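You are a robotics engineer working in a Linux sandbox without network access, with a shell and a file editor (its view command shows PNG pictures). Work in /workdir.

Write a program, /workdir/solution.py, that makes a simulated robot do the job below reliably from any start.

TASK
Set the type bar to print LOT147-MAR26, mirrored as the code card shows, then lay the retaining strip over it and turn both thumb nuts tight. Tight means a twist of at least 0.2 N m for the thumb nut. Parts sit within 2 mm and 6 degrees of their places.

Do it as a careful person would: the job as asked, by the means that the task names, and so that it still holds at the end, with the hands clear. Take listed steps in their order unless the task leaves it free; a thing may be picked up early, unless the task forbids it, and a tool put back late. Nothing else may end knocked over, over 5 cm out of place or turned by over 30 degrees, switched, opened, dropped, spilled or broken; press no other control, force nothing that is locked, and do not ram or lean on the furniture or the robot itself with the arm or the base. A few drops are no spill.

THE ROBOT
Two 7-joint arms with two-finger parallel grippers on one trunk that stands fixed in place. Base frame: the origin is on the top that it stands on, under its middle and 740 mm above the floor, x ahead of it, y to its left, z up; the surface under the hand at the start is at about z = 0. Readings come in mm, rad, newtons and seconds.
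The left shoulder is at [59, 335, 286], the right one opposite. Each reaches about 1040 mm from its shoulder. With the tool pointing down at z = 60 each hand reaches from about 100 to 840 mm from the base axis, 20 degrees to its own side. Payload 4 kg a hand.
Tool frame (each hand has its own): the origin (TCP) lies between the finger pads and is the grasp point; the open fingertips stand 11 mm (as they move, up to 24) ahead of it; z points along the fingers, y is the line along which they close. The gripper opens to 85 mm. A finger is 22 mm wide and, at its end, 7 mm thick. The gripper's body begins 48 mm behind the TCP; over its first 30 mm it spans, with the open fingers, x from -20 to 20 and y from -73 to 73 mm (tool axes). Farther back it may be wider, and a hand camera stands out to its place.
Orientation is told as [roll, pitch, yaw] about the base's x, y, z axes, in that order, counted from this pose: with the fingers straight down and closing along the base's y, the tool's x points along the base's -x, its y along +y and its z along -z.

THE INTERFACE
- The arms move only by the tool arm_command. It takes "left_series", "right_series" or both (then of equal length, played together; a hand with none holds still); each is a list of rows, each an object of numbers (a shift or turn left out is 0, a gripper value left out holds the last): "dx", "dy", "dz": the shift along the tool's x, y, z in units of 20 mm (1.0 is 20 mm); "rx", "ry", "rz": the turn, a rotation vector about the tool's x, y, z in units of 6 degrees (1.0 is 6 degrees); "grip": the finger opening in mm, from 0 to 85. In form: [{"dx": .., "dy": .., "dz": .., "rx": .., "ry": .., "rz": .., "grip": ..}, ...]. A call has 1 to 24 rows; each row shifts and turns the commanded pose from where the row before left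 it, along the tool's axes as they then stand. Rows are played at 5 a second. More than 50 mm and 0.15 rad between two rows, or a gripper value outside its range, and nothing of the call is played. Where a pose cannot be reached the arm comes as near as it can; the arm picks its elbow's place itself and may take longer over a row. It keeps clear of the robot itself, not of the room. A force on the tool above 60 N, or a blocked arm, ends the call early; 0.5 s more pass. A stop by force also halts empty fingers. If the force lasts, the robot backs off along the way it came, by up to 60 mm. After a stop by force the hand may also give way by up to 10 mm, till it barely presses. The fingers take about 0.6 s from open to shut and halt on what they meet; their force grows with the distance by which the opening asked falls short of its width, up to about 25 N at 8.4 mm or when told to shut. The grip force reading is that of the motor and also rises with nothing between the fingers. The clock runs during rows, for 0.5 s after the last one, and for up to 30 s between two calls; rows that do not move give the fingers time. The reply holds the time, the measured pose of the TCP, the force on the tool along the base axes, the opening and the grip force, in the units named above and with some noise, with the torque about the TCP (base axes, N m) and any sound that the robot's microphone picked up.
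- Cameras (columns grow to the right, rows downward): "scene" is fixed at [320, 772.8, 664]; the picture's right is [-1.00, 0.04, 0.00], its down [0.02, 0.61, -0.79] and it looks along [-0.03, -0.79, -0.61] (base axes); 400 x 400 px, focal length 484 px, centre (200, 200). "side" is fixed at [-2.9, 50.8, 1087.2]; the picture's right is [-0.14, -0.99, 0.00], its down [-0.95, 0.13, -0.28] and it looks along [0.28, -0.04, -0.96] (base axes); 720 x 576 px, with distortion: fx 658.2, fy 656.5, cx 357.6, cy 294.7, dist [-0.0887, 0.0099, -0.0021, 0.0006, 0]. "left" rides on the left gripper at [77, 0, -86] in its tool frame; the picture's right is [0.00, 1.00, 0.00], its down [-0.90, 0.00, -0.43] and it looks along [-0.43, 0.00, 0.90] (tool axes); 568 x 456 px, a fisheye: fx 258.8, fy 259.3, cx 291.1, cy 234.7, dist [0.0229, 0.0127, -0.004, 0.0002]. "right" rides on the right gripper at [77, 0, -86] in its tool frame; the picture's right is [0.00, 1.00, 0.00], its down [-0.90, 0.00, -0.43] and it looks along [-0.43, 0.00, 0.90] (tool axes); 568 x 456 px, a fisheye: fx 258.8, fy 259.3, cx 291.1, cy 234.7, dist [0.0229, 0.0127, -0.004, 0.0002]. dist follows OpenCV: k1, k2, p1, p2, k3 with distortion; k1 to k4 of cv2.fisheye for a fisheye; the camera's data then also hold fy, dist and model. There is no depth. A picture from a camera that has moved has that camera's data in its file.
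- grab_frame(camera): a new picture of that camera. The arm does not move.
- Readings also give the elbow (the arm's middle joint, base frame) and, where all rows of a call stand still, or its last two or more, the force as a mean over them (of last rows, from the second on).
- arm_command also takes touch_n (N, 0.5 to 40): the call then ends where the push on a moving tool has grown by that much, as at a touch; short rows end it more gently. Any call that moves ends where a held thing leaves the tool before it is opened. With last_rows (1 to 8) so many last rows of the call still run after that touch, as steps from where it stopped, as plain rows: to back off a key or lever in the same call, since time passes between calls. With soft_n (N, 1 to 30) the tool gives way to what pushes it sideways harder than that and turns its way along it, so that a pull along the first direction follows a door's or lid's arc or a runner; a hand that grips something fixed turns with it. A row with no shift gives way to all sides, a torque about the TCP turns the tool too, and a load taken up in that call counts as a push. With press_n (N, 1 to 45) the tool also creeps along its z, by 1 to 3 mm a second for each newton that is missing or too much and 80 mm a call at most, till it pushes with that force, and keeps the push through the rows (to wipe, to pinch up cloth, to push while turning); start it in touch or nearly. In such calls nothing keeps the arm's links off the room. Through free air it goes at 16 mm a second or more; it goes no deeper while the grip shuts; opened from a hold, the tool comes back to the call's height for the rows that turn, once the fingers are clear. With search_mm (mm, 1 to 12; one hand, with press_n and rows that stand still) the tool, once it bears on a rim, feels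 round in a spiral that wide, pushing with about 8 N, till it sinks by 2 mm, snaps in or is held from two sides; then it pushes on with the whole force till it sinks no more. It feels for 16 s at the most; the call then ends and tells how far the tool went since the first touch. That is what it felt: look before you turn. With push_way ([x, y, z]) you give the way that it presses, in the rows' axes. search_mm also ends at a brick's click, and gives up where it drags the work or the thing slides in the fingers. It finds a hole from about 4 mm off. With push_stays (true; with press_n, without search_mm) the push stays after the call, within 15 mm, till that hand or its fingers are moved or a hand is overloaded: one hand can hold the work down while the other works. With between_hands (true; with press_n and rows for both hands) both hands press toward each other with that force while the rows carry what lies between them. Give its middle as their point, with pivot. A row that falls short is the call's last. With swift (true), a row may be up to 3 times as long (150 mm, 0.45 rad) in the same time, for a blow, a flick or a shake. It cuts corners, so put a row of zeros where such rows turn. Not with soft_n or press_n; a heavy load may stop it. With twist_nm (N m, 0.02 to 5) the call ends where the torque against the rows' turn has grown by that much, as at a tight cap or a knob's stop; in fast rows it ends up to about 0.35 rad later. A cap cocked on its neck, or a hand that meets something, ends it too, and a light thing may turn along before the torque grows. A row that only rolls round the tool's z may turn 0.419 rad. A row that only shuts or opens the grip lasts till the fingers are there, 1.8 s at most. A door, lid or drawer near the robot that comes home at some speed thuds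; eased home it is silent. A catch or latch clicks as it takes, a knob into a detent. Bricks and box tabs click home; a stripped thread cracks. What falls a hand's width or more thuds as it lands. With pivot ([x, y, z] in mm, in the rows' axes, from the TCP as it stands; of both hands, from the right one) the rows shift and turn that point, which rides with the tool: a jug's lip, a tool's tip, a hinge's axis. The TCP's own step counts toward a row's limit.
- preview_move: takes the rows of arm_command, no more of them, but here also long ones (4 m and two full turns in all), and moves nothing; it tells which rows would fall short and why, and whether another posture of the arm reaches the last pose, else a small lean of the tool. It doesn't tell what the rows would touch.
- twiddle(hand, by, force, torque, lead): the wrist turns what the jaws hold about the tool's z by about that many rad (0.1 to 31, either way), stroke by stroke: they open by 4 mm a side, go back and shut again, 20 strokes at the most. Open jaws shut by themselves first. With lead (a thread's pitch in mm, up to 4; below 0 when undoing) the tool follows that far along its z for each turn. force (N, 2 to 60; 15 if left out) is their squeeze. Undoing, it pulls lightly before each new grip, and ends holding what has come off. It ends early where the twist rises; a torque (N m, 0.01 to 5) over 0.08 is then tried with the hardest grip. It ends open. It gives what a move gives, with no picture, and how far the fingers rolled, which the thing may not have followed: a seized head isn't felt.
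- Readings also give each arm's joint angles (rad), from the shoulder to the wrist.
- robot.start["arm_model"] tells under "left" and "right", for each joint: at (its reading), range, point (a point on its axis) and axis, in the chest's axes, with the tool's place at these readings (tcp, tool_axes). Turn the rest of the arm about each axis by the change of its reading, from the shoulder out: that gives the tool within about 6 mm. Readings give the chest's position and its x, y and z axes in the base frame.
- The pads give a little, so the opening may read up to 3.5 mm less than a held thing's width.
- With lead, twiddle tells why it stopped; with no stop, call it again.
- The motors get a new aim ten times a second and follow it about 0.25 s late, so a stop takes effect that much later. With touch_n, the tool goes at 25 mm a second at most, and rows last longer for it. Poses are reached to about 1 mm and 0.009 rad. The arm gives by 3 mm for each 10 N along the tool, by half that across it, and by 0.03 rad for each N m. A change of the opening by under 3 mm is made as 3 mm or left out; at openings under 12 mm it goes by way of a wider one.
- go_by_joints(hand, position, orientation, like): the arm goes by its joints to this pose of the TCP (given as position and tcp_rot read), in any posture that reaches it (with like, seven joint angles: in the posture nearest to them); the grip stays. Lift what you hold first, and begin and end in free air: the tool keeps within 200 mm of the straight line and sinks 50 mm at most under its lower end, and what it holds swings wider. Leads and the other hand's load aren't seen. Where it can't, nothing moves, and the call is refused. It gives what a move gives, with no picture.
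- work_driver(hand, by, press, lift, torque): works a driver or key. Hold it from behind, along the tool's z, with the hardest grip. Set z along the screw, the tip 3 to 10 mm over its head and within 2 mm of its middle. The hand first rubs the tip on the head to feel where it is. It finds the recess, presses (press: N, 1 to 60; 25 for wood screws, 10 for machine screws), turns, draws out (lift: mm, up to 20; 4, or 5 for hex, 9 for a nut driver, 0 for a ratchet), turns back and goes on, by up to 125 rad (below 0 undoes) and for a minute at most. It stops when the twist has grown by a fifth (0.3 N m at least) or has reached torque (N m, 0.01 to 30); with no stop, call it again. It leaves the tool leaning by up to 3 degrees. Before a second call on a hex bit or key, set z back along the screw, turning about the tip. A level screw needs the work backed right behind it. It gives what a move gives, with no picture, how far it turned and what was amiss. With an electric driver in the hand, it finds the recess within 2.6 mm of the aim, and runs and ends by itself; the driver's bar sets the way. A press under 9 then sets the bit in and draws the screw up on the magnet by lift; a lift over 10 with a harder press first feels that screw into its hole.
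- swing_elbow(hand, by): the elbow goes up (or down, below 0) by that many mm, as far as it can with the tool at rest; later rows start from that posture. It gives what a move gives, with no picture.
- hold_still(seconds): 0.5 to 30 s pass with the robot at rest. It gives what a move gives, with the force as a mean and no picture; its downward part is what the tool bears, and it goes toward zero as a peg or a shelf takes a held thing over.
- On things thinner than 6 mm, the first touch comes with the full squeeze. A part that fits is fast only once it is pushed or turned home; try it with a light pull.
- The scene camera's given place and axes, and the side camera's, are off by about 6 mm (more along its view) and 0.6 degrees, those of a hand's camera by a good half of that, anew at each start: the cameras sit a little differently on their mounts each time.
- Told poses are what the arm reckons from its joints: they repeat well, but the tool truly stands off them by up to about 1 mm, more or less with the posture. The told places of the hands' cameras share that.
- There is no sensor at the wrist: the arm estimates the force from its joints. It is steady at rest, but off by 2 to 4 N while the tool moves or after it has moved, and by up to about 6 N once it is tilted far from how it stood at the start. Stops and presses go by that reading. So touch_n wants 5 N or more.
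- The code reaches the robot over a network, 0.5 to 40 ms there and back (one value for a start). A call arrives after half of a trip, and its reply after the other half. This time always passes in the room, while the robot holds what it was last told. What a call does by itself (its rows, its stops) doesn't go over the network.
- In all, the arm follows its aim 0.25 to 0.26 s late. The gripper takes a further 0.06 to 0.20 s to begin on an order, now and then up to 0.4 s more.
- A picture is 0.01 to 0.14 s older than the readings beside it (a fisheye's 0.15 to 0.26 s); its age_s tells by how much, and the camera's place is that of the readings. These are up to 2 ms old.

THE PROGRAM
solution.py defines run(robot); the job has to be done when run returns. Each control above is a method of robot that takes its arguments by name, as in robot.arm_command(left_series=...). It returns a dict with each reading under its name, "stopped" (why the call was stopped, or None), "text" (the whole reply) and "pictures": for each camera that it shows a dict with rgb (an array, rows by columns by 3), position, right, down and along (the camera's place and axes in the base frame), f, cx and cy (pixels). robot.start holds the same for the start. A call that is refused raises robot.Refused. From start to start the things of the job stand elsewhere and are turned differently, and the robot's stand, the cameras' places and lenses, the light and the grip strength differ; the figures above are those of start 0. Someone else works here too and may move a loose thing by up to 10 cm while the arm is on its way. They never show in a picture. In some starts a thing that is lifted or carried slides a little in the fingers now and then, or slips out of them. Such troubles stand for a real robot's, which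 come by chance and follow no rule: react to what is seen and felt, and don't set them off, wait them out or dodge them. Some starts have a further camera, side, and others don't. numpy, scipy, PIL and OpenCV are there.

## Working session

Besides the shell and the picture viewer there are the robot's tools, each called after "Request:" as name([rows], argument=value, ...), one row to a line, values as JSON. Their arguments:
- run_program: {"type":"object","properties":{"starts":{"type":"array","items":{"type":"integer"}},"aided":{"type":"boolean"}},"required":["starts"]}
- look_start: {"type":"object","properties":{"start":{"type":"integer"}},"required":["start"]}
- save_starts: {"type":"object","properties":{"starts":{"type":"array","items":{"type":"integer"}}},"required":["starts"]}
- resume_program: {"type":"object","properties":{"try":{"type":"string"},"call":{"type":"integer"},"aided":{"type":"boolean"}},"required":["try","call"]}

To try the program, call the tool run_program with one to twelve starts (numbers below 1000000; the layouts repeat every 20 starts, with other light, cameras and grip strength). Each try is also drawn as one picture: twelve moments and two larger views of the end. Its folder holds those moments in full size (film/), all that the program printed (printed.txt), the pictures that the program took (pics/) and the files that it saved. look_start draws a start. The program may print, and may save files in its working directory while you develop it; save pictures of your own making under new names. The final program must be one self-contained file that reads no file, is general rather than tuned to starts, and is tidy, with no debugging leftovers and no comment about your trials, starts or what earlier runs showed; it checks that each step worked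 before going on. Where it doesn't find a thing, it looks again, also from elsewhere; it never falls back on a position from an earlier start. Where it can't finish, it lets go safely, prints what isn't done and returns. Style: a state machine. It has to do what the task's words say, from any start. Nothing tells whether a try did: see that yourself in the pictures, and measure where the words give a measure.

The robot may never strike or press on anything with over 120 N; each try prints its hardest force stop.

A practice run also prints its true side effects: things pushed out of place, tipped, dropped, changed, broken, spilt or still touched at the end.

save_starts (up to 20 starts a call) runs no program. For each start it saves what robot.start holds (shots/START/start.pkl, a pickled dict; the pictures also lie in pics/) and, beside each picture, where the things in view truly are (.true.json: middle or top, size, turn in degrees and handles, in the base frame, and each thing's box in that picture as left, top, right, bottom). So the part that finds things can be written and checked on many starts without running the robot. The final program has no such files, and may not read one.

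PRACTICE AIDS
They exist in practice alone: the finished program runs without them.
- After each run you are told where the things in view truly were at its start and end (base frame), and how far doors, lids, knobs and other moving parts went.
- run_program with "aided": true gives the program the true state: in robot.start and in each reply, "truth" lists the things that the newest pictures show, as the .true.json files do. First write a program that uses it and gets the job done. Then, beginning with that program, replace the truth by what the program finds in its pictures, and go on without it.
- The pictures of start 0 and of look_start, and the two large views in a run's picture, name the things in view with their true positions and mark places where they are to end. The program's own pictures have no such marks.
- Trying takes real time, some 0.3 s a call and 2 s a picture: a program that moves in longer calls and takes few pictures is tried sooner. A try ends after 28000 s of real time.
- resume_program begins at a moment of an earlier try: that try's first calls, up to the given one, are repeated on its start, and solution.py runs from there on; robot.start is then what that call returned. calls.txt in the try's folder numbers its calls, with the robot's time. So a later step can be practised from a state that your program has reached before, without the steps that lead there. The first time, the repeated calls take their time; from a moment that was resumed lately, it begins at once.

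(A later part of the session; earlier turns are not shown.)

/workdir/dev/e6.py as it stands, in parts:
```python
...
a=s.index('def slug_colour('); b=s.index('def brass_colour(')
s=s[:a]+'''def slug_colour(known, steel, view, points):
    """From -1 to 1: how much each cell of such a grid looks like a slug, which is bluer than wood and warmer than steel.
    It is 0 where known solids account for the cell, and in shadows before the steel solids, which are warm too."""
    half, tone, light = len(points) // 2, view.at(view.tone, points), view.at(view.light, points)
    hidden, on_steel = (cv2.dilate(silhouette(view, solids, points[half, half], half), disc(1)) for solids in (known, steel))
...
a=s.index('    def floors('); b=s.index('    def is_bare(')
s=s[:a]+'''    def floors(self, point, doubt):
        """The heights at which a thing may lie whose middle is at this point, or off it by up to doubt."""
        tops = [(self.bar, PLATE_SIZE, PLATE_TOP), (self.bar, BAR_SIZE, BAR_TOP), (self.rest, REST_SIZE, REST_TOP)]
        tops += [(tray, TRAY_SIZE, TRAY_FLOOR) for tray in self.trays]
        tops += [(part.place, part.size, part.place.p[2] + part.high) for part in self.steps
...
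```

Request:
run_program(starts=[300,301,302,303,304,305,306,307,308,309])

```text
start 300: the program ran to its end; ended at 1067 s after 505 calls; force stops 0; side effects: none; picture: runs/038_start300/film.png
truly, at the start (base frame, mm): letter l slug middle [297.0, -284.0, 21.0], turned -86.0 degrees; letter o slug middle [239.0, -285.0, 21.0], turned -93.0 degrees; letter t slug middle [299.0, 251.0, 21.0], turned 84.0 degrees; figure one slug middle [351.0, 200.0, 21.0], turned -96.0 degrees; figure four slug middle [240.0, -373.0, 21.0], turned -91.0 degrees; figure seven slug middle [304.0, 295.0, 21.0], turned -101.0 degrees; dash slug middle [368.0, 331.0, 21.0], turned -92.0 degrees; letter m slug middle [356.0, 244.0, 21.0], turned -101.0 degrees; letter a slug middle [310.0, 339.0, 21.0], turned -94.0 degrees; letter r slug middle [296.0, -240.0, 21.0], turned 96.0 degrees; figure two slug middle [238.0, -241.0, 21.0], turned 94.0 degrees; figure six slug middle [362.0, 288.0, 21.0], turned -94.0 degrees; retaining strip middle [395.0, 0.0, 16.0], turned -90.0 degrees; thumb nut middle [304.0, 24.0, 6.0], turned 51.0 degrees; thumb nut middle [473.0, -123.0, 6.0], turned -83.0 degrees; type leaflet middle [617.0, -255.0, 133.0], turned -87.0 degrees
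truly, at the end (base frame, mm): letter l slug middle [215.0, -94.0, 39.0], turned -90.0 degrees; letter o slug middle [215.0, -77.0, 39.0], turned -90.0 degrees; letter t slug middle [215.0, -60.0, 39.0], turned -90.0 degrees; figure one slug middle [215.0, -43.0, 39.0], turned -90.0 degrees; figure four slug middle [215.0, -25.0, 39.0], turned -90.0 degrees; figure seven slug middle [215.0, -8.0, 39.0], turned -90.0 degrees; dash slug middle [215.0, 8.0, 39.0], turned -90.0 degrees; letter m slug middle [215.0, 26.0, 39.0], turned -90.0 degrees; letter a slug middle [215.0, 43.0, 39.0], turned -90.0 degrees; letter r slug middle [215.0, 60.0, 39.0], turned -90.0 degrees; figure two slug middle [215.0, 76.0, 39.0], turned -91.0 degrees; figure six slug middle [215.0, 93.0, 39.0], turned -89.0 degrees; retaining strip middle [216.0, 0.0, 38.0], turned -90.0 degrees; thumb nut middle [215.0, 124.0, 48.0], turned 18.0 degrees; thumb nut middle [215.0, -124.0, 48.0], turned -78.0 degrees; figure five slug middle [298.0, -328.0, 21.0], turned -93.0 degrees
the slug 7 has shifted in the fingers
the slug 2 has shifted in the fingers
the left hand was stopped: stopped in row 7 (left hand): the held thing left the tool; the commanded pose is now the measured one
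the right thumb nut is not in its place
Done: the type is set and clamped.

start 301: the program ran to its end; ended at 1056 s after 501 calls; force stops 0; side effects: none; picture: runs/038_start301/film.png
truly, at the start (base frame, mm): letter l slug middle [305.0, -383.0, 21.0], turned -54.0 degrees; letter o slug middle [256.0, -415.0, 21.0], turned -61.0 degrees; letter t slug middle [316.0, 184.0, 21.0], turned 75.0 degrees; figure one slug middle [359.0, 126.0, 21.0], turned -105.0 degrees; figure four slug middle [305.0, -489.0, 21.0], turned -59.0 degrees; figure seven slug middle [328.0, 227.0, 21.0], turned -110.0 degrees; dash slug middle [396.0, 253.0, 21.0], turned -101.0 degrees; letter m slug middle [371.0, 168.0, 21.0], turned -110.0 degrees; letter a slug middle [340.0, 269.0, 21.0], turned -103.0 degrees; letter r slug middle [281.0, -347.0, 21.0], turned 128.0 degrees; figure two slug middle [232.0, -378.0, 21.0], turned 126.0 degrees; figure six slug middle [384.0, 210.0, 21.0], turned -103.0 degrees; retaining strip middle [445.0, -100.0, 16.0], turned -90.0 degrees; thumb nut middle [484.0, -277.0, 6.0], turned 149.0 degrees; thumb nut middle [378.0, -79.0, 6.0], turned -16.0 degrees; code card middle [616.0, 98.0, 133.0], turned -90.0 degrees
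truly, at the end (base frame, mm): letter l slug middle [265.0, -193.0, 39.0], turned -90.0 degrees; letter o slug middle [265.0, -176.0, 39.0], turned -90.0 degrees; letter t slug middle [265.0, -159.0, 39.0], turned -90.0 degrees; figure one slug middle [265.0, -143.0, 39.0], turned -90.0 degrees; figure four slug middle [265.0, -126.0, 39.0], turned -90.0 degrees; figure seven slug middle [265.0, -108.0, 39.0], turned -90.0 degrees; dash slug middle [265.0, -92.0, 39.0], turned -90.0 degrees; letter m slug middle [265.0, -75.0, 39.0], turned -90.0 degrees; letter a slug middle [265.0, -58.0, 39.0], turned -90.0 degrees; letter r slug middle [265.0, -40.0, 39.0], turned -90.0 degrees; figure two slug middle [265.0, -23.0, 39.0], turned -90.0 degrees; figure six slug middle [265.0, -7.0, 39.0], turned -90.0 degrees; retaining strip middle [264.0, -100.0, 38.0], turned -90.0 degrees; thumb nut middle [265.0, -224.0, 48.0], turned 125.0 degrees; thumb nut middle [265.0, 24.0, 48.0], turned -70.0 degrees; figure five slug middle [329.0, -420.0, 21.0], turned -61.0 degrees
Done: the type is set and clamped.

start 302: the program ran to its end; ended at 982 s after 463 calls; force stops 0; side effects: none; picture: runs/038_start302/film.png
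truly, at the start (base frame, mm): letter l slug middle [432.0, -302.0, 21.0], turned -91.0 degrees; letter o slug middle [374.0, -298.0, 21.0], turned -98.0 degrees; letter t slug middle [332.0, 203.0, 21.0], turned 89.0 degrees; figure one slug middle [388.0, 157.0, 21.0], turned -91.0 degrees; figure four slug middle [368.0, -386.0, 21.0], turned -96.0 degrees; figure seven slug middle [334.0, 247.0, 21.0], turned -96.0 degrees; dash slug middle [394.0, 289.0, 21.0], turned -87.0 degrees; letter m slug middle [390.0, 201.0, 21.0], turned -96.0 degrees; letter a slug middle [336.0, 291.0, 21.0], turned -89.0 degrees; letter r slug middle [434.0, -258.0, 21.0], turned 91.0 degrees; figure two slug middle [377.0, -254.0, 21.0], turned 89.0 degrees; figure six slug middle [392.0, 245.0, 21.0], turned -89.0 degrees; retaining strip middle [445.0, -50.0, 16.0], turned -90.0 degrees; thumb nut middle [185.0, -247.0, 6.0], turned -26.0 degrees; thumb nut middle [250.0, -268.0, 6.0], turned 138.0 degrees; type leaflet middle [618.0, -304.0, 133.0], turned -98.0 degrees
truly, at the end (base frame, mm): letter l slug middle [265.0, -144.0, 39.0], turned -90.0 degrees; letter o slug middle [265.0, -127.0, 39.0], turned -90.0 degrees; letter t slug middle [265.0, -109.0, 39.0], turned -90.0 degrees; figure one slug middle [265.0, -93.0, 39.0], turned -90.0 degrees; figure four slug middle [265.0, -75.0, 39.0], turned -90.0 degrees; figure seven slug middle [265.0, -58.0, 39.0], turned -90.0 degrees; dash slug middle [265.0, -42.0, 39.0], turned -90.0 degrees; letter m slug middle [265.0, -24.0, 39.0], turned -90.0 degrees; letter a slug middle [265.0, -8.0, 39.0], turned -91.0 degrees; letter r slug middle [265.0, 9.0, 39.0], turned -90.0 degrees; figure two slug middle [265.0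, 26.0, 39.0], turned -90.0 degrees; figure six slug middle [265.0, 43.0, 39.0], turned -90.0 degrees; retaining strip middle [265.0, -50.0, 38.0], turned -90.0 degrees; thumb nut middle [265.0, 74.0, 48.0], turned -61.0 degrees; thumb nut middle [265.0, -174.0, 48.0], turned 104.0 degrees; figure five slug middle [429.0, -346.0, 21.0], turned -98.0 degrees
the slug 1 has shifted in the fingers
the slug R has shifted in the fingers
Done: the type is set and clamped.

start 303: the program ran to its end; ended at 933 s after 435 calls; force stops 0; side effects: none; picture: runs/038_start303/film.png
truly, at the start (base frame, mm): letter l slug middle [287.0, -282.0, 21.0], turned -69.0 degrees; letter o slug middle [232.0, -300.0, 21.0], turned -76.0 degrees; letter t slug middle [345.0, 187.0, 21.0], turned 115.0 degrees; figure one slug middle [416.0, 171.0, 21.0], turned -65.0 degrees; figure four slug middle [259.0, -384.0, 21.0], turned -74.0 degrees; figure seven slug middle [327.0, 228.0, 21.0], turned -70.0 degrees; dash slug middle [363.0, 291.0, 21.0], turned -61.0 degrees; letter m slug middle [398.0, 211.0, 21.0], turned -70.0 degrees; letter a slug middle [310.0, 268.0, 21.0], turned -63.0 degrees; letter r slug middle [273.0, -240.0, 21.0], turned 113.0 degrees; figure two slug middle [218.0, -258.0, 21.0], turned 111.0 degrees; figure six slug middle [381.0, 251.0, 21.0], turned -63.0 degrees; retaining strip middle [395.0, -50.0, 16.0], turned -90.0 degrees; thumb nut middle [150.0, 48.0, 6.0], turned 151.0 degrees; thumb nut middle [293.0, -76.0, 6.0], turned -159.0 degrees; type leaflet middle [560.0, -271.0, 133.0], turned -92.0 degrees
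truly, at the end (base frame, mm): letter l slug middle [215.0, -144.0, 39.0], turned -90.0 degrees; letter o slug middle [215.0, -126.0, 39.0], turned -90.0 degrees; letter t slug middle [215.0, -110.0, 39.0], turned -90.0 degrees; figure one slug middle [215.0, -93.0, 39.0], turned -89.0 degrees; figure four slug middle [215.0, -75.0, 39.0], turned -90.0 degrees; figure seven slug middle [215.0, -58.0, 39.0], turned -91.0 degrees; dash slug middle [215.0, -42.0, 39.0], turned -90.0 degrees; letter m slug middle [215.0, -24.0, 39.0], turned -90.0 degrees; letter a slug middle [215.0, -7.0, 39.0], turned -90.0 degrees; letter r slug middle [215.0, 9.0, 39.0], turned -90.0 degrees; figure two slug middle [215.0, 27.0, 39.0], turned -91.0 degrees; figure six slug middle [215.0, 43.0, 39.0], turned -90.0 degrees; retaining strip middle [215.0, -50.0, 38.0], turned -90.0 degrees; thumb nut middle [215.0, 74.0, 48.0], turned 59.0 degrees; thumb nut middle [215.0, -174.0, 48.0], turned 171.0 degrees; figure five slug middle [301.0, -323.0, 21.0], turned -76.0 degrees
Done: the type is set and clamped.

start 304: the program ran to its end; ended at 1157 s after 566 calls; force stops 0; side effects: none; picture: runs/038_start304/film.png
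truly, at the start (base frame, mm): letter l slug middle [422.0, -317.0, 21.0], turned -79.0 degrees; letter o slug middle [365.0, -325.0, 21.0], turned -86.0 degrees; letter t slug middle [358.0, 199.0, 21.0], turned 77.0 degrees; figure one slug middle [404.0, 143.0, 21.0], turned -103.0 degrees; figure four slug middle [376.0, -412.0, 21.0], turned -84.0 degrees; figure seven slug middle [369.0, 242.0, 21.0], turned -108.0 degrees; dash slug middle [436.0, 271.0, 21.0], turned -99.0 degrees; letter m slug middle [415.0, 185.0, 21.0], turned -108.0 degrees; letter a slug middle [380.0, 285.0, 21.0], turned -101.0 degrees; letter r slug middle [416.0, -274.0, 21.0], turned 103.0 degrees; figure two slug middle [359.0, -281.0, 21.0], turned 101.0 degrees; figure six slug middle [425.0, 228.0, 21.0], turned -101.0 degrees; retaining strip middle [445.0, -50.0, 16.0], turned -90.0 degrees; thumb nut middle [221.0, 210.0, 6.0], turned -92.0 degrees; thumb nut middle [152.0, -187.0, 6.0], turned -67.0 degrees; figure three slug middle [348.0, 157.0, 21.0], turned -106.0 degrees
truly, at the end (base frame, mm): letter l slug middle [265.0, -143.0, 39.0], turned -90.0 degrees; letter o slug middle [265.0, -126.0, 39.0], turned -90.0 degrees; letter t slug middle [265.0, -110.0, 39.0], turned -90.0 degrees; figure one slug middle [265.0, -93.0, 39.0], turned -90.0 degrees; figure four slug middle [265.0, -75.0, 39.0], turned -89.0 degrees; figure seven slug middle [265.0, -59.0, 39.0], turned -90.0 degrees; dash slug middle [265.0, -42.0, 39.0], turned -90.0 degrees; letter m slug middle [265.0, -25.0, 39.0], turned -91.0 degrees; letter a slug middle [265.0, -8.0, 39.0], turned -90.0 degrees; letter r slug middle [265.0, 9.0, 39.0], turned -90.0 degrees; figure two slug middle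 [265.0, 26.0, 39.0], turned -90.0 degrees; figure six slug middle [265.0, 44.0, 39.0], turned -90.0 degrees; retaining strip middle [266.0, -51.0, 38.0], turned -90.0 degrees; thumb nut middle [265.0, 74.0, 48.0], turned 177.0 degrees; thumb nut middle [265.0, -174.0, 48.0], turned -104.0 degrees; letter f slug middle [371.0, -368.0, 21.0], turned -81.0 degrees
the right hand was stopped: stopped in row 4 (right hand): the held thing left the tool; the commanded pose is now the measured one
the left thumb nut is not in its place
the left thumb nut has fallen
the left thumb nut has moved
the left thumb nut is no longer where it was
Done: the type is set and clamped.

start 305: the program ran to its end; ended at 1028 s after 475 calls; force stops 0; side effects: none; picture: runs/038_start305/film.png
truly, at the start (base frame, mm): letter l slug middle [301.0, -376.0, 21.0], turned -112.0 degrees; letter o slug middle [248.0, -352.0, 21.0], turned -119.0 degrees; letter t slug middle [242.0, 161.0, 21.0], turned 95.0 degrees; figure one slug middle [304.0, 121.0, 21.0], turned -85.0 degrees; figure four slug middle [211.0, -432.0, 21.0], turned -117.0 degrees; figure seven slug middle [239.0, 205.0, 21.0], turned -90.0 degrees; dash slug middle [293.0, 253.0, 21.0], turned -81.0 degrees; letter m slug middle [300.0, 165.0, 21.0], turned -90.0 degrees; letter a slug middle [236.0, 248.0, 21.0], turned -83.0 degrees; letter r slug middle [319.0, -336.0, 21.0], turned 70.0 degrees; figure two slug middle [267.0, -312.0, 21.0], turned 68.0 degrees; figure six slug middle [297.0, 209.0, 21.0], turned -83.0 degrees; retaining strip middle [395.0, -100.0, 16.0], turned -90.0 degrees; thumb nut middle [312.0, -178.0, 6.0], turned -180.0 degrees; thumb nut middle [425.0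, 81.0, 6.0], turned 90.0 degrees; type leaflet middle [588.0, -335.0, 133.0], turned -98.0 degrees
truly, at the end (base frame, mm): letter l slug middle [215.0, -194.0, 39.0], turned -90.0 degrees; letter o slug middle [215.0, -176.0, 39.0], turned -91.0 degrees; letter t slug middle [215.0, -159.0, 39.0], turned -90.0 degrees; figure one slug middle [215.0, -142.0, 39.0], turned -90.0 degrees; figure four slug middle [215.0, -125.0, 39.0], turned -90.0 degrees; figure seven slug middle [215.0, -108.0, 39.0], turned -90.0 degrees; dash slug middle [215.0, -91.0, 39.0], turned -90.0 degrees; letter m slug middle [215.0, -74.0, 39.0], turned -90.0 degrees; letter a slug middle [215.0, -57.0, 39.0], turned -89.0 degrees; letter r slug middle [215.0, -40.0, 39.0], turned -90.0 degrees; figure two slug middle [215.0, -24.0, 39.0], turned -90.0 degrees; figure six slug middle [215.0, -6.0, 39.0], turned -90.0 degrees; retaining strip middle [215.0, -100.0, 38.0], turned -90.0 degrees; thumb nut middle [215.0, -224.0, 48.0], turned 145.0 degrees; thumb nut middle [215.0, 24.0, 48.0], turned 55.0 degrees; figure five slug middle [282.0, -416.0, 21.0], turned -119.0 degrees
Done: the type is set and clamped.

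start 306: the program ran to its end; ended at 881 s after 419 calls; force stops 0; side effects: none; picture: runs/038_start306/film.png
truly, at the start (base frame, mm): letter l slug middle [337.0, -244.0, 21.0], turned -88.0 degrees; letter o slug middle [279.0, -243.0, 21.0], turned -95.0 degrees; letter t slug middle [407.0, 256.0, 21.0], turned 84.0 degrees; figure one slug middle [459.0, 205.0, 21.0], turned -96.0 degrees; figure four slug middle [277.0, -331.0, 21.0], turned -93.0 degrees; figure seven slug middle [413.0, 300.0, 21.0], turned -101.0 degrees; dash slug middle [476.0, 336.0, 21.0], turned -92.0 degrees; letter m slug middle [465.0, 248.0, 21.0], turned -101.0 degrees; letter a slug middle [419.0, 343.0, 21.0], turned -94.0 degrees; letter r slug middle [338.0, -200.0, 21.0], turned 94.0 degrees; figure two slug middle [280.0, -199.0, 21.0], turned 92.0 degrees; figure six slug middle [471.0, 292.0, 21.0], turned -94.0 degrees; retaining strip middle [445.0, 0.0, 16.0], turned -90.0 degrees; thumb nut middle [310.0, 248.0, 6.0], turned -137.0 degrees; thumb nut middle [346.0, 94.0, 6.0], turned -152.0 degrees; figure three slug middle [402.0, 212.0, 21.0], turned -99.0 degrees
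truly, at the end (base frame, mm): letter l slug middle [265.0, -93.0, 39.0], turned -90.0 degrees; letter o slug middle [265.0, -76.0, 39.0], turned -90.0 degrees; letter t slug middle [265.0, -60.0, 39.0], turned -90.0 degrees; figure one slug middle [265.0, -43.0, 39.0], turned -90.0 degrees; figure four slug middle [265.0, -26.0, 39.0], turned -91.0 degrees; figure seven slug middle [265.0, -8.0, 39.0], turned -91.0 degrees; dash slug middle [265.0, 8.0, 39.0], turned -90.0 degrees; letter m slug middle [265.0, 25.0, 39.0], turned -90.0 degrees; letter a slug middle [265.0, 42.0, 39.0], turned -90.0 degrees; letter r slug middle [265.0, 59.0, 39.0], turned -90.0 degrees; figure two slug middle [265.0, 77.0, 39.0], turned -90.0 degrees; figure six slug middle [265.0, 93.0, 39.0], turned -91.0 degrees; retaining strip middle [265.0, 0.0, 38.0], turned -90.0 degrees; thumb nut middle [265.0, 124.0, 48.0], turned -165.0 degrees; thumb nut middle [265.0, -124.0, 48.0], turned -180.0 degrees; figure five slug middle [336.0, -288.0, 21.0], turned -95.0 degrees
Done: the type is set and clamped.

start 307: the program ran to its end; ended at 1011 s after 463 calls; force stops 0; side effects: none; picture: runs/038_start307/film.png
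truly, at the start (base frame, mm): letter l slug middle [286.0, -253.0, 21.0], turned -91.0 degrees; letter o slug middle [228.0, -248.0, 21.0], turned -98.0 degrees; letter t slug middle [303.0, 301.0, 21.0], turned 94.0 degrees; figure one slug middle [363.0, 260.0, 21.0], turned -86.0 degrees; figure four slug middle [222.0, -336.0, 21.0], turned -96.0 degrees; figure seven slug middle [301.0, 345.0, 21.0], turned -91.0 degrees; dash slug middle [356.0, 392.0, 21.0], turned -82.0 degrees; letter m slug middle [361.0, 304.0, 21.0], turned -91.0 degrees; letter a slug middle [298.0, 388.0, 21.0], turned -84.0 degrees; letter r slug middle [290.0, -209.0, 21.0], turned 91.0 degrees; figure two slug middle [232.0, -204.0, 21.0], turned 89.0 degrees; figure six slug middle [358.0, 348.0, 21.0], turned -84.0 degrees; retaining strip middle [395.0, 50.0, 16.0], turned -90.0 degrees; thumb nut middle [458.0, 252.0, 6.0], turned -166.0 degrees; thumb nut middle [287.0, 20.0, 6.0], turned 172.0 degrees; type leaflet middle [599.0, -201.0, 133.0], turned -80.0 degrees
truly, at the end (base frame, mm): letter l slug middle [215.0, -44.0, 39.0], turned -90.0 degrees; letter o slug middle [215.0, -26.0, 39.0], turned -90.0 degrees; letter t slug middle [215.0, -9.0, 39.0], turned -90.0 degrees; figure one slug middle [215.0, 7.0, 39.0], turned -90.0 degrees; figure four slug middle [215.0, 24.0, 39.0], turned -90.0 degrees; figure seven slug middle [215.0, 41.0, 39.0], turned -90.0 degrees; dash slug middle [215.0, 58.0, 39.0], turned -90.0 degrees; letter m slug middle [215.0, 75.0, 39.0], turned -90.0 degrees; letter a slug middle [215.0, 92.0, 39.0], turned -90.0 degrees; letter r slug middle [215.0, 110.0, 39.0], turned -90.0 degrees; figure two slug middle [215.0, 126.0,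 39.0], turned -90.0 degrees; figure six slug middle [215.0, 143.0, 39.0], turned -89.0 degrees; retaining strip middle [216.0, 50.0, 38.0], turned -90.0 degrees; thumb nut middle [215.0, 174.0, 48.0], turned 167.0 degrees; thumb nut middle [215.0, -74.0, 48.0], turned 111.0 degrees; type tray middle [331.0, 324.0, 5.0], turned -87.0 degrees
Done: the type is set and clamped.

start 308: the program ran to its end; ended at 1055 s after 500 calls; force stops 0; side effects: none; picture: runs/038_start308/film.png
truly, at the start (base frame, mm): letter l slug middle [413.0, -370.0, 21.0], turned -84.0 degrees; letter o slug middle [355.0, -373.0, 21.0], turned -91.0 degrees; letter t slug middle [297.0, 140.0, 21.0], turned 79.0 degrees; figure one slug middle [345.0, 85.0, 21.0], turned -101.0 degrees; figure four slug middle [360.0, -461.0, 21.0], turned -89.0 degrees; figure seven slug middle [306.0, 183.0, 21.0], turned -106.0 degrees; dash slug middle [372.0, 214.0, 21.0], turned -97.0 degrees; letter m slug middle [354.0, 128.0, 21.0], turned -106.0 degrees; letter a slug middle [316.0, 226.0, 21.0], turned -99.0 degrees; letter r slug middle [411.0, -326.0, 21.0], turned 98.0 degrees; figure two slug middle [353.0, -329.0, 21.0], turned 96.0 degrees; figure six slug middle [363.0, 171.0, 21.0], turned -99.0 degrees; retaining strip middle [445.0, -100.0, 16.0], turned -90.0 degrees; thumb nut middle [377.0, -14.0, 6.0], turned -122.0 degrees; thumb nut middle [225.0, -339.0, 6.0], turned 21.0 degrees; type leaflet middle [599.0, -373.0, 133.0], turned -87.0 degrees
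truly, at the end (base frame, mm): letter l slug middle [265.0, -194.0, 39.0], turned -90.0 degrees; letter o slug middle [265.0, -176.0, 39.0], turned -91.0 degrees; letter t slug middle [265.0, -159.0, 39.0], turned -90.0 degrees; figure one slug middle [265.0, -143.0, 39.0], turned -90.0 degrees; figure four slug middle [265.0, -125.0, 39.0], turned -90.0 degrees; figure seven slug middle [265.0, -108.0, 39.0], turned -91.0 degrees; dash slug middle [265.0, -91.0, 39.0], turned -90.0 degrees; letter m slug middle [265.0, -74.0, 39.0], turned -90.0 degrees; letter a slug middle [265.0, -57.0, 39.0], turned -90.0 degrees; letter r slug middle [265.0, -41.0, 39.0], turned -90.0 degrees; figure two slug middle [265.0, -23.0, 39.0], turned -89.0 degrees; figure six slug middle [265.0, -6.0, 39.0], turned -90.0 degrees; retaining strip middle [265.0, -100.0, 38.0], turned -90.0 degrees; thumb nut middle [265.0, 24.0, 48.0], turned -173.0 degrees; thumb nut middle [265.0, -224.0, 48.0], turned -10.0 degrees; letter f slug middle [357.0, -417.0, 21.0], turned -86.0 degrees
the left hand was stopped: stopped in row 4 (left hand): the held thing left the tool; the commanded pose is now the measured one
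the left thumb nut is not in its place
the left thumb nut has fallen
the fingers did not close on the fallen thumb nut
Done: the type is set and clamped.

start 309: the program ran to its end; ended at 975 s after 466 calls; force stops 0; side effects: none; picture: runs/038_start309/film.png
truly, at the start (base frame, mm): letter l slug middle [381.0, -331.0, 21.0], turned -68.0 degrees; letter o slug middle [327.0, -350.0, 21.0], turned -75.0 degrees; letter t slug middle [382.0, 206.0, 21.0], turned 87.0 degrees; figure one slug middle [437.0, 158.0, 21.0], turned -93.0 degrees; figure four slug middle [356.0, -433.0, 21.0], turned -73.0 degrees; figure seven slug middle [385.0, 250.0, 21.0], turned -98.0 degrees; dash slug middle [445.0, 290.0, 21.0], turned -89.0 degrees; letter m slug middle [440.0, 202.0, 21.0], turned -98.0 degrees; letter a slug middle [388.0, 294.0, 21.0], turned -91.0 degrees; letter r slug middle [367.0, -289.0, 21.0], turned 114.0 degrees; figure two slug middle [312.0, -308.0, 21.0], turned 112.0 degrees; figure six slug middle [443.0, 246.0, 21.0], turned -91.0 degrees; retaining strip middle [445.0, -50.0, 16.0], turned -90.0 degrees; thumb nut middle [516.0, 62.0, 6.0], turned -136.0 degrees; thumb nut middle [521.0, -102.0, 6.0], turned -131.0 degrees; figure three slug middle [379.0, 162.0, 21.0], turned -96.0 degrees
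truly, at the end (base frame, mm): letter l slug middle [265.0, -143.0, 39.0], turned -90.0 degrees; letter o slug middle [265.0, -127.0, 39.0], turned -90.0 degrees; letter t slug middle [265.0, -110.0, 39.0], turned -91.0 degrees; figure one slug middle [265.0, -92.0, 39.0], turned -90.0 degrees; figure four slug middle [265.0, -76.0, 39.0], turned -90.0 degrees; figure seven slug middle [265.0, -58.0, 39.0], turned -90.0 degrees; dash slug middle [265.0, -42.0, 39.0], turned -90.0 degrees; letter m slug middle [265.0, -24.0, 39.0], turned -90.0 degrees; letter a slug middle [265.0, -8.0, 39.0], turned -90.0 degrees; letter r slug middle [265.0, 9.0, 39.0], turned -91.0 degrees; figure two slug middle [265.0, 26.0, 39.0], turned -90.0 degrees; figure six slug middle [265.0, 43.0, 39.0], turned -90.0 degrees; retaining strip middle [265.0, -50.0, 38.0], turned -90.0 degrees; thumb nut middle [265.0, 74.0, 48.0], turned 169.0 degrees; thumb nut middle [265.0, -174.0, 48.0], turned 172.0 degrees; letter f slug middle [341.0, -391.0, 21.0], turned -70.0 degrees
the slug T has shifted in the fingers
the slug 4 has shifted in the fingers
Done: the type is set and clamped.
```

View /workdir/runs/038_start304/film.png

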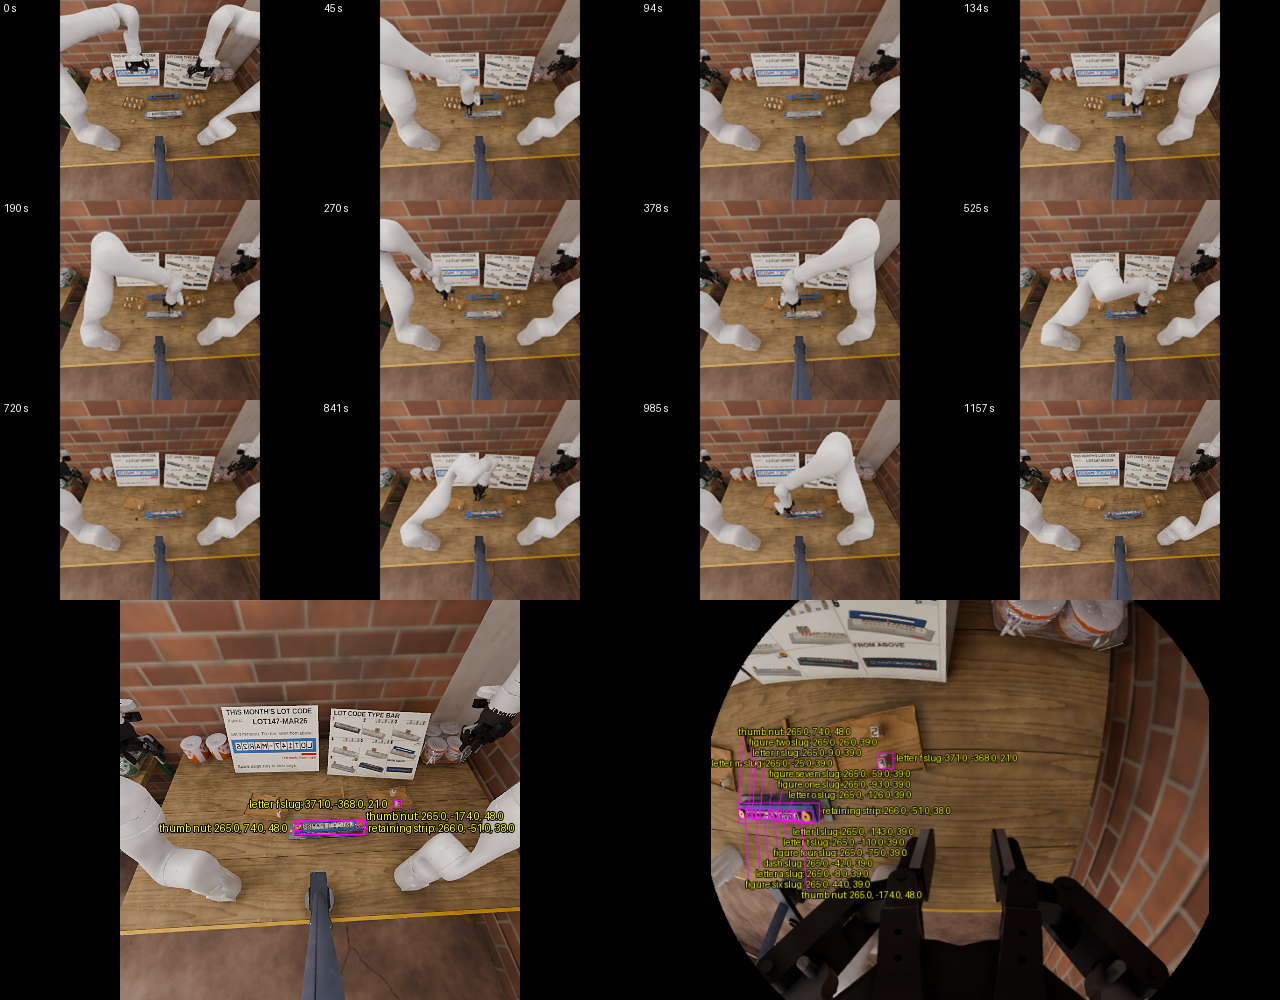

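```bash
cd /workdir/runs; ls 038_start304 038_start304/film; ls 038_start304/pics | tail -45 | tr '\n' ' '; echo; ls 038_start308/pics | tail -40 | tr '\n' ' '
```

```text
038_start304:
calls.txt
film
film.png
pics
printed.txt
solution.py

038_start304/film:
00_0s.png
01_45s.png
02_94s.png
03_134s.png
04_190s.png
05_270s.png
06_378s.png
07_525s.png
08_720s.png
09_841s.png
10_985s.png
11_1157s.png
418_left.png 422_right.json 422_right.png 424_right.json 424_right.png 428_left.json 428_left.png 430_left.json 430_left.png 432_left.json 432_left.png 508_left.json 508_left.png 510_left.json 510_left.png 514_right.json 514_right.png 516_right.json 516_right.png 518_right.json 518_right.png 520_right.json 520_right.png 522_right.json 522_right.png 524_right.json 524_right.png 528_left.json 528_left.png 532_left.json 532_left.png 534_left.json 534_left.png 537_right.json 537_right.png 539_right.json 539_right.png 541_right.json 541_right.png 543_right.json 543_right.png 547_right.json 547_right.png 550_right.json 550_right.png 
399_left.json 399_left.png 405_left.json 405_left.png 407_left.json 407_left.png 409_left.json 409_left.png 411_left.json 411_left.png 415_right.json 415_right.png 418_right.json 418_right.png 420_right.json 420_right.png 422_right.json 422_right.png 424_right.json 424_right.png 426_right.json 426_right.png 430_left.json 430_left.png 460_right.json 460_right.png 462_right.json 462_right.png 466_left.json 466_left.png 468_left.json 468_left.png 470_left.json 470_left.png 472_left.json 472_left.png 476_left.json 476_left.png 479_left.json 479_left.png 
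```

```bash
cd /workdir/runs; python - <<'E'
from PIL import Image
import glob,numpy as np
rows=[]
for s in (300,304,308):
    f=sorted(glob.glob(f'038_start{s}/pics/*.png'))[-4:]
    print(f)
    rows.append(np.hstack([np.asarray(Image.open(x).convert('RGB'))[110:390,140:440] for x in f]))
Image.fromarray(np.vstack(rows)).save('/workdir/v/a.png')
E
```

```text
['038_start300/pics/476_right.png', '038_start300/pics/478_right.png', '038_start300/pics/482_right.png', '038_start300/pics/485_right.png']
['038_start304/pics/541_right.png', '038_start304/pics/543_right.png', '038_start304/pics/547_right.png', '038_start304/pics/550_right.png']
['038_start308/pics/470_left.png', '038_start308/pics/472_left.png', '038_start308/pics/476_left.png', '038_start308/pics/479_left.png']
```

View /workdir/v/a.png

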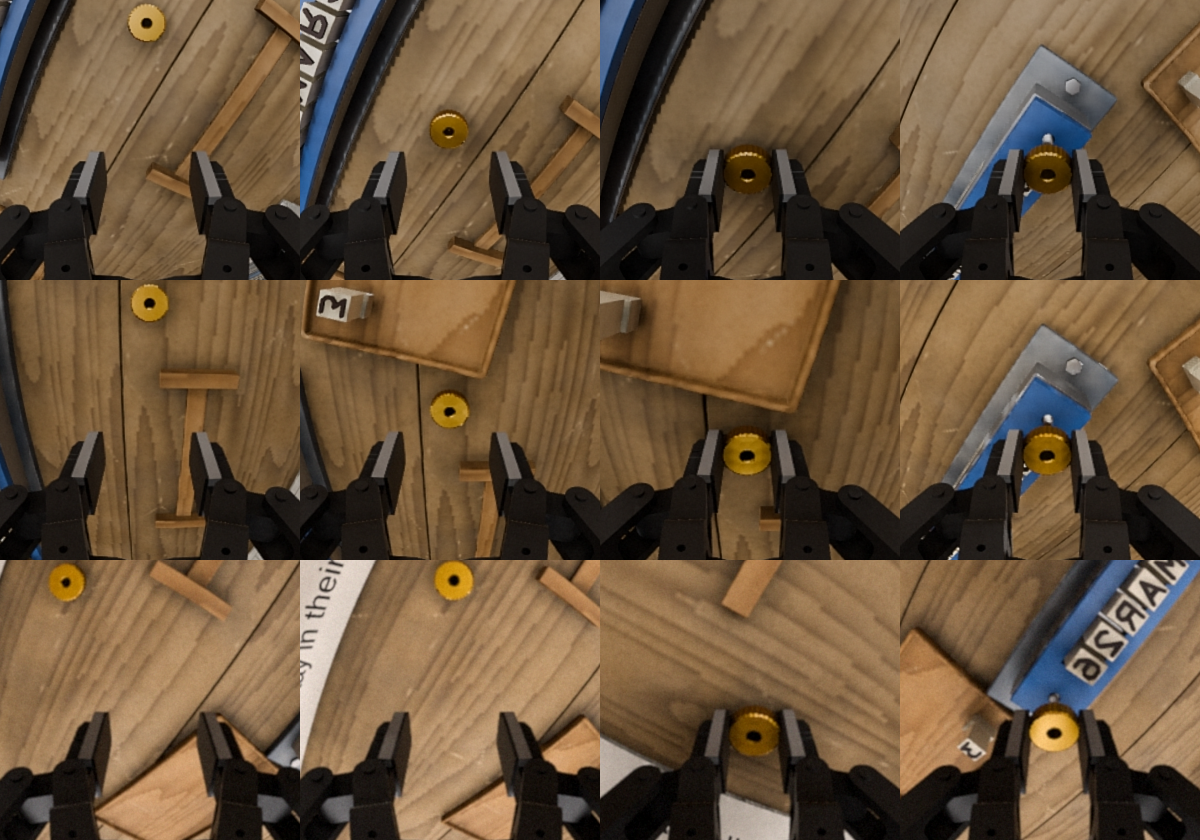

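```bash
cd /workdir/runs; python - <<'E'
from PIL import Image
import glob,numpy as np
f=sorted(glob.glob('038_start308/pics/*.png'))
print([x[-13:-4] for x in f[-30:]])
f=[x for x in f if 378<=int(x.split('/')[-1][:3])<=462][-20:]
ims=[np.asarray(Image.open(x).convert('RGB').resize((284,228))) for x in f]
ims+= [np.zeros_like(ims[0])]*(-len(ims)%5)
Image.fromarray(np.vstack([np.hstack(ims[i:i+5]) for i in range(0,len(ims),5)])).save('/workdir/v/a.png')
print([x[-13:-4] for x in f])
E
```

```text
['/292_left', '/296_left', '/299_left', '/306_left', '/308_left', '/310_left', '/314_left', '/317_left', '/393_left', '/395_left', '/399_left', '/405_left', '/407_left', '/409_left', '/411_left', '415_right', '418_right', '420_right', '422_right', '424_right', '426_right', '/430_left', '460_right', '462_right', '/466_left', '/468_left', '/470_left', '/472_left', '/476_left', '/479_left']
['/393_left', '/395_left', '/399_left', '/405_left', '/407_left', '/409_left', '/411_left', '415_right', '418_right', '420_right', '422_right', '424_right', '426_right', '/430_left', '460_right', '462_right']
```

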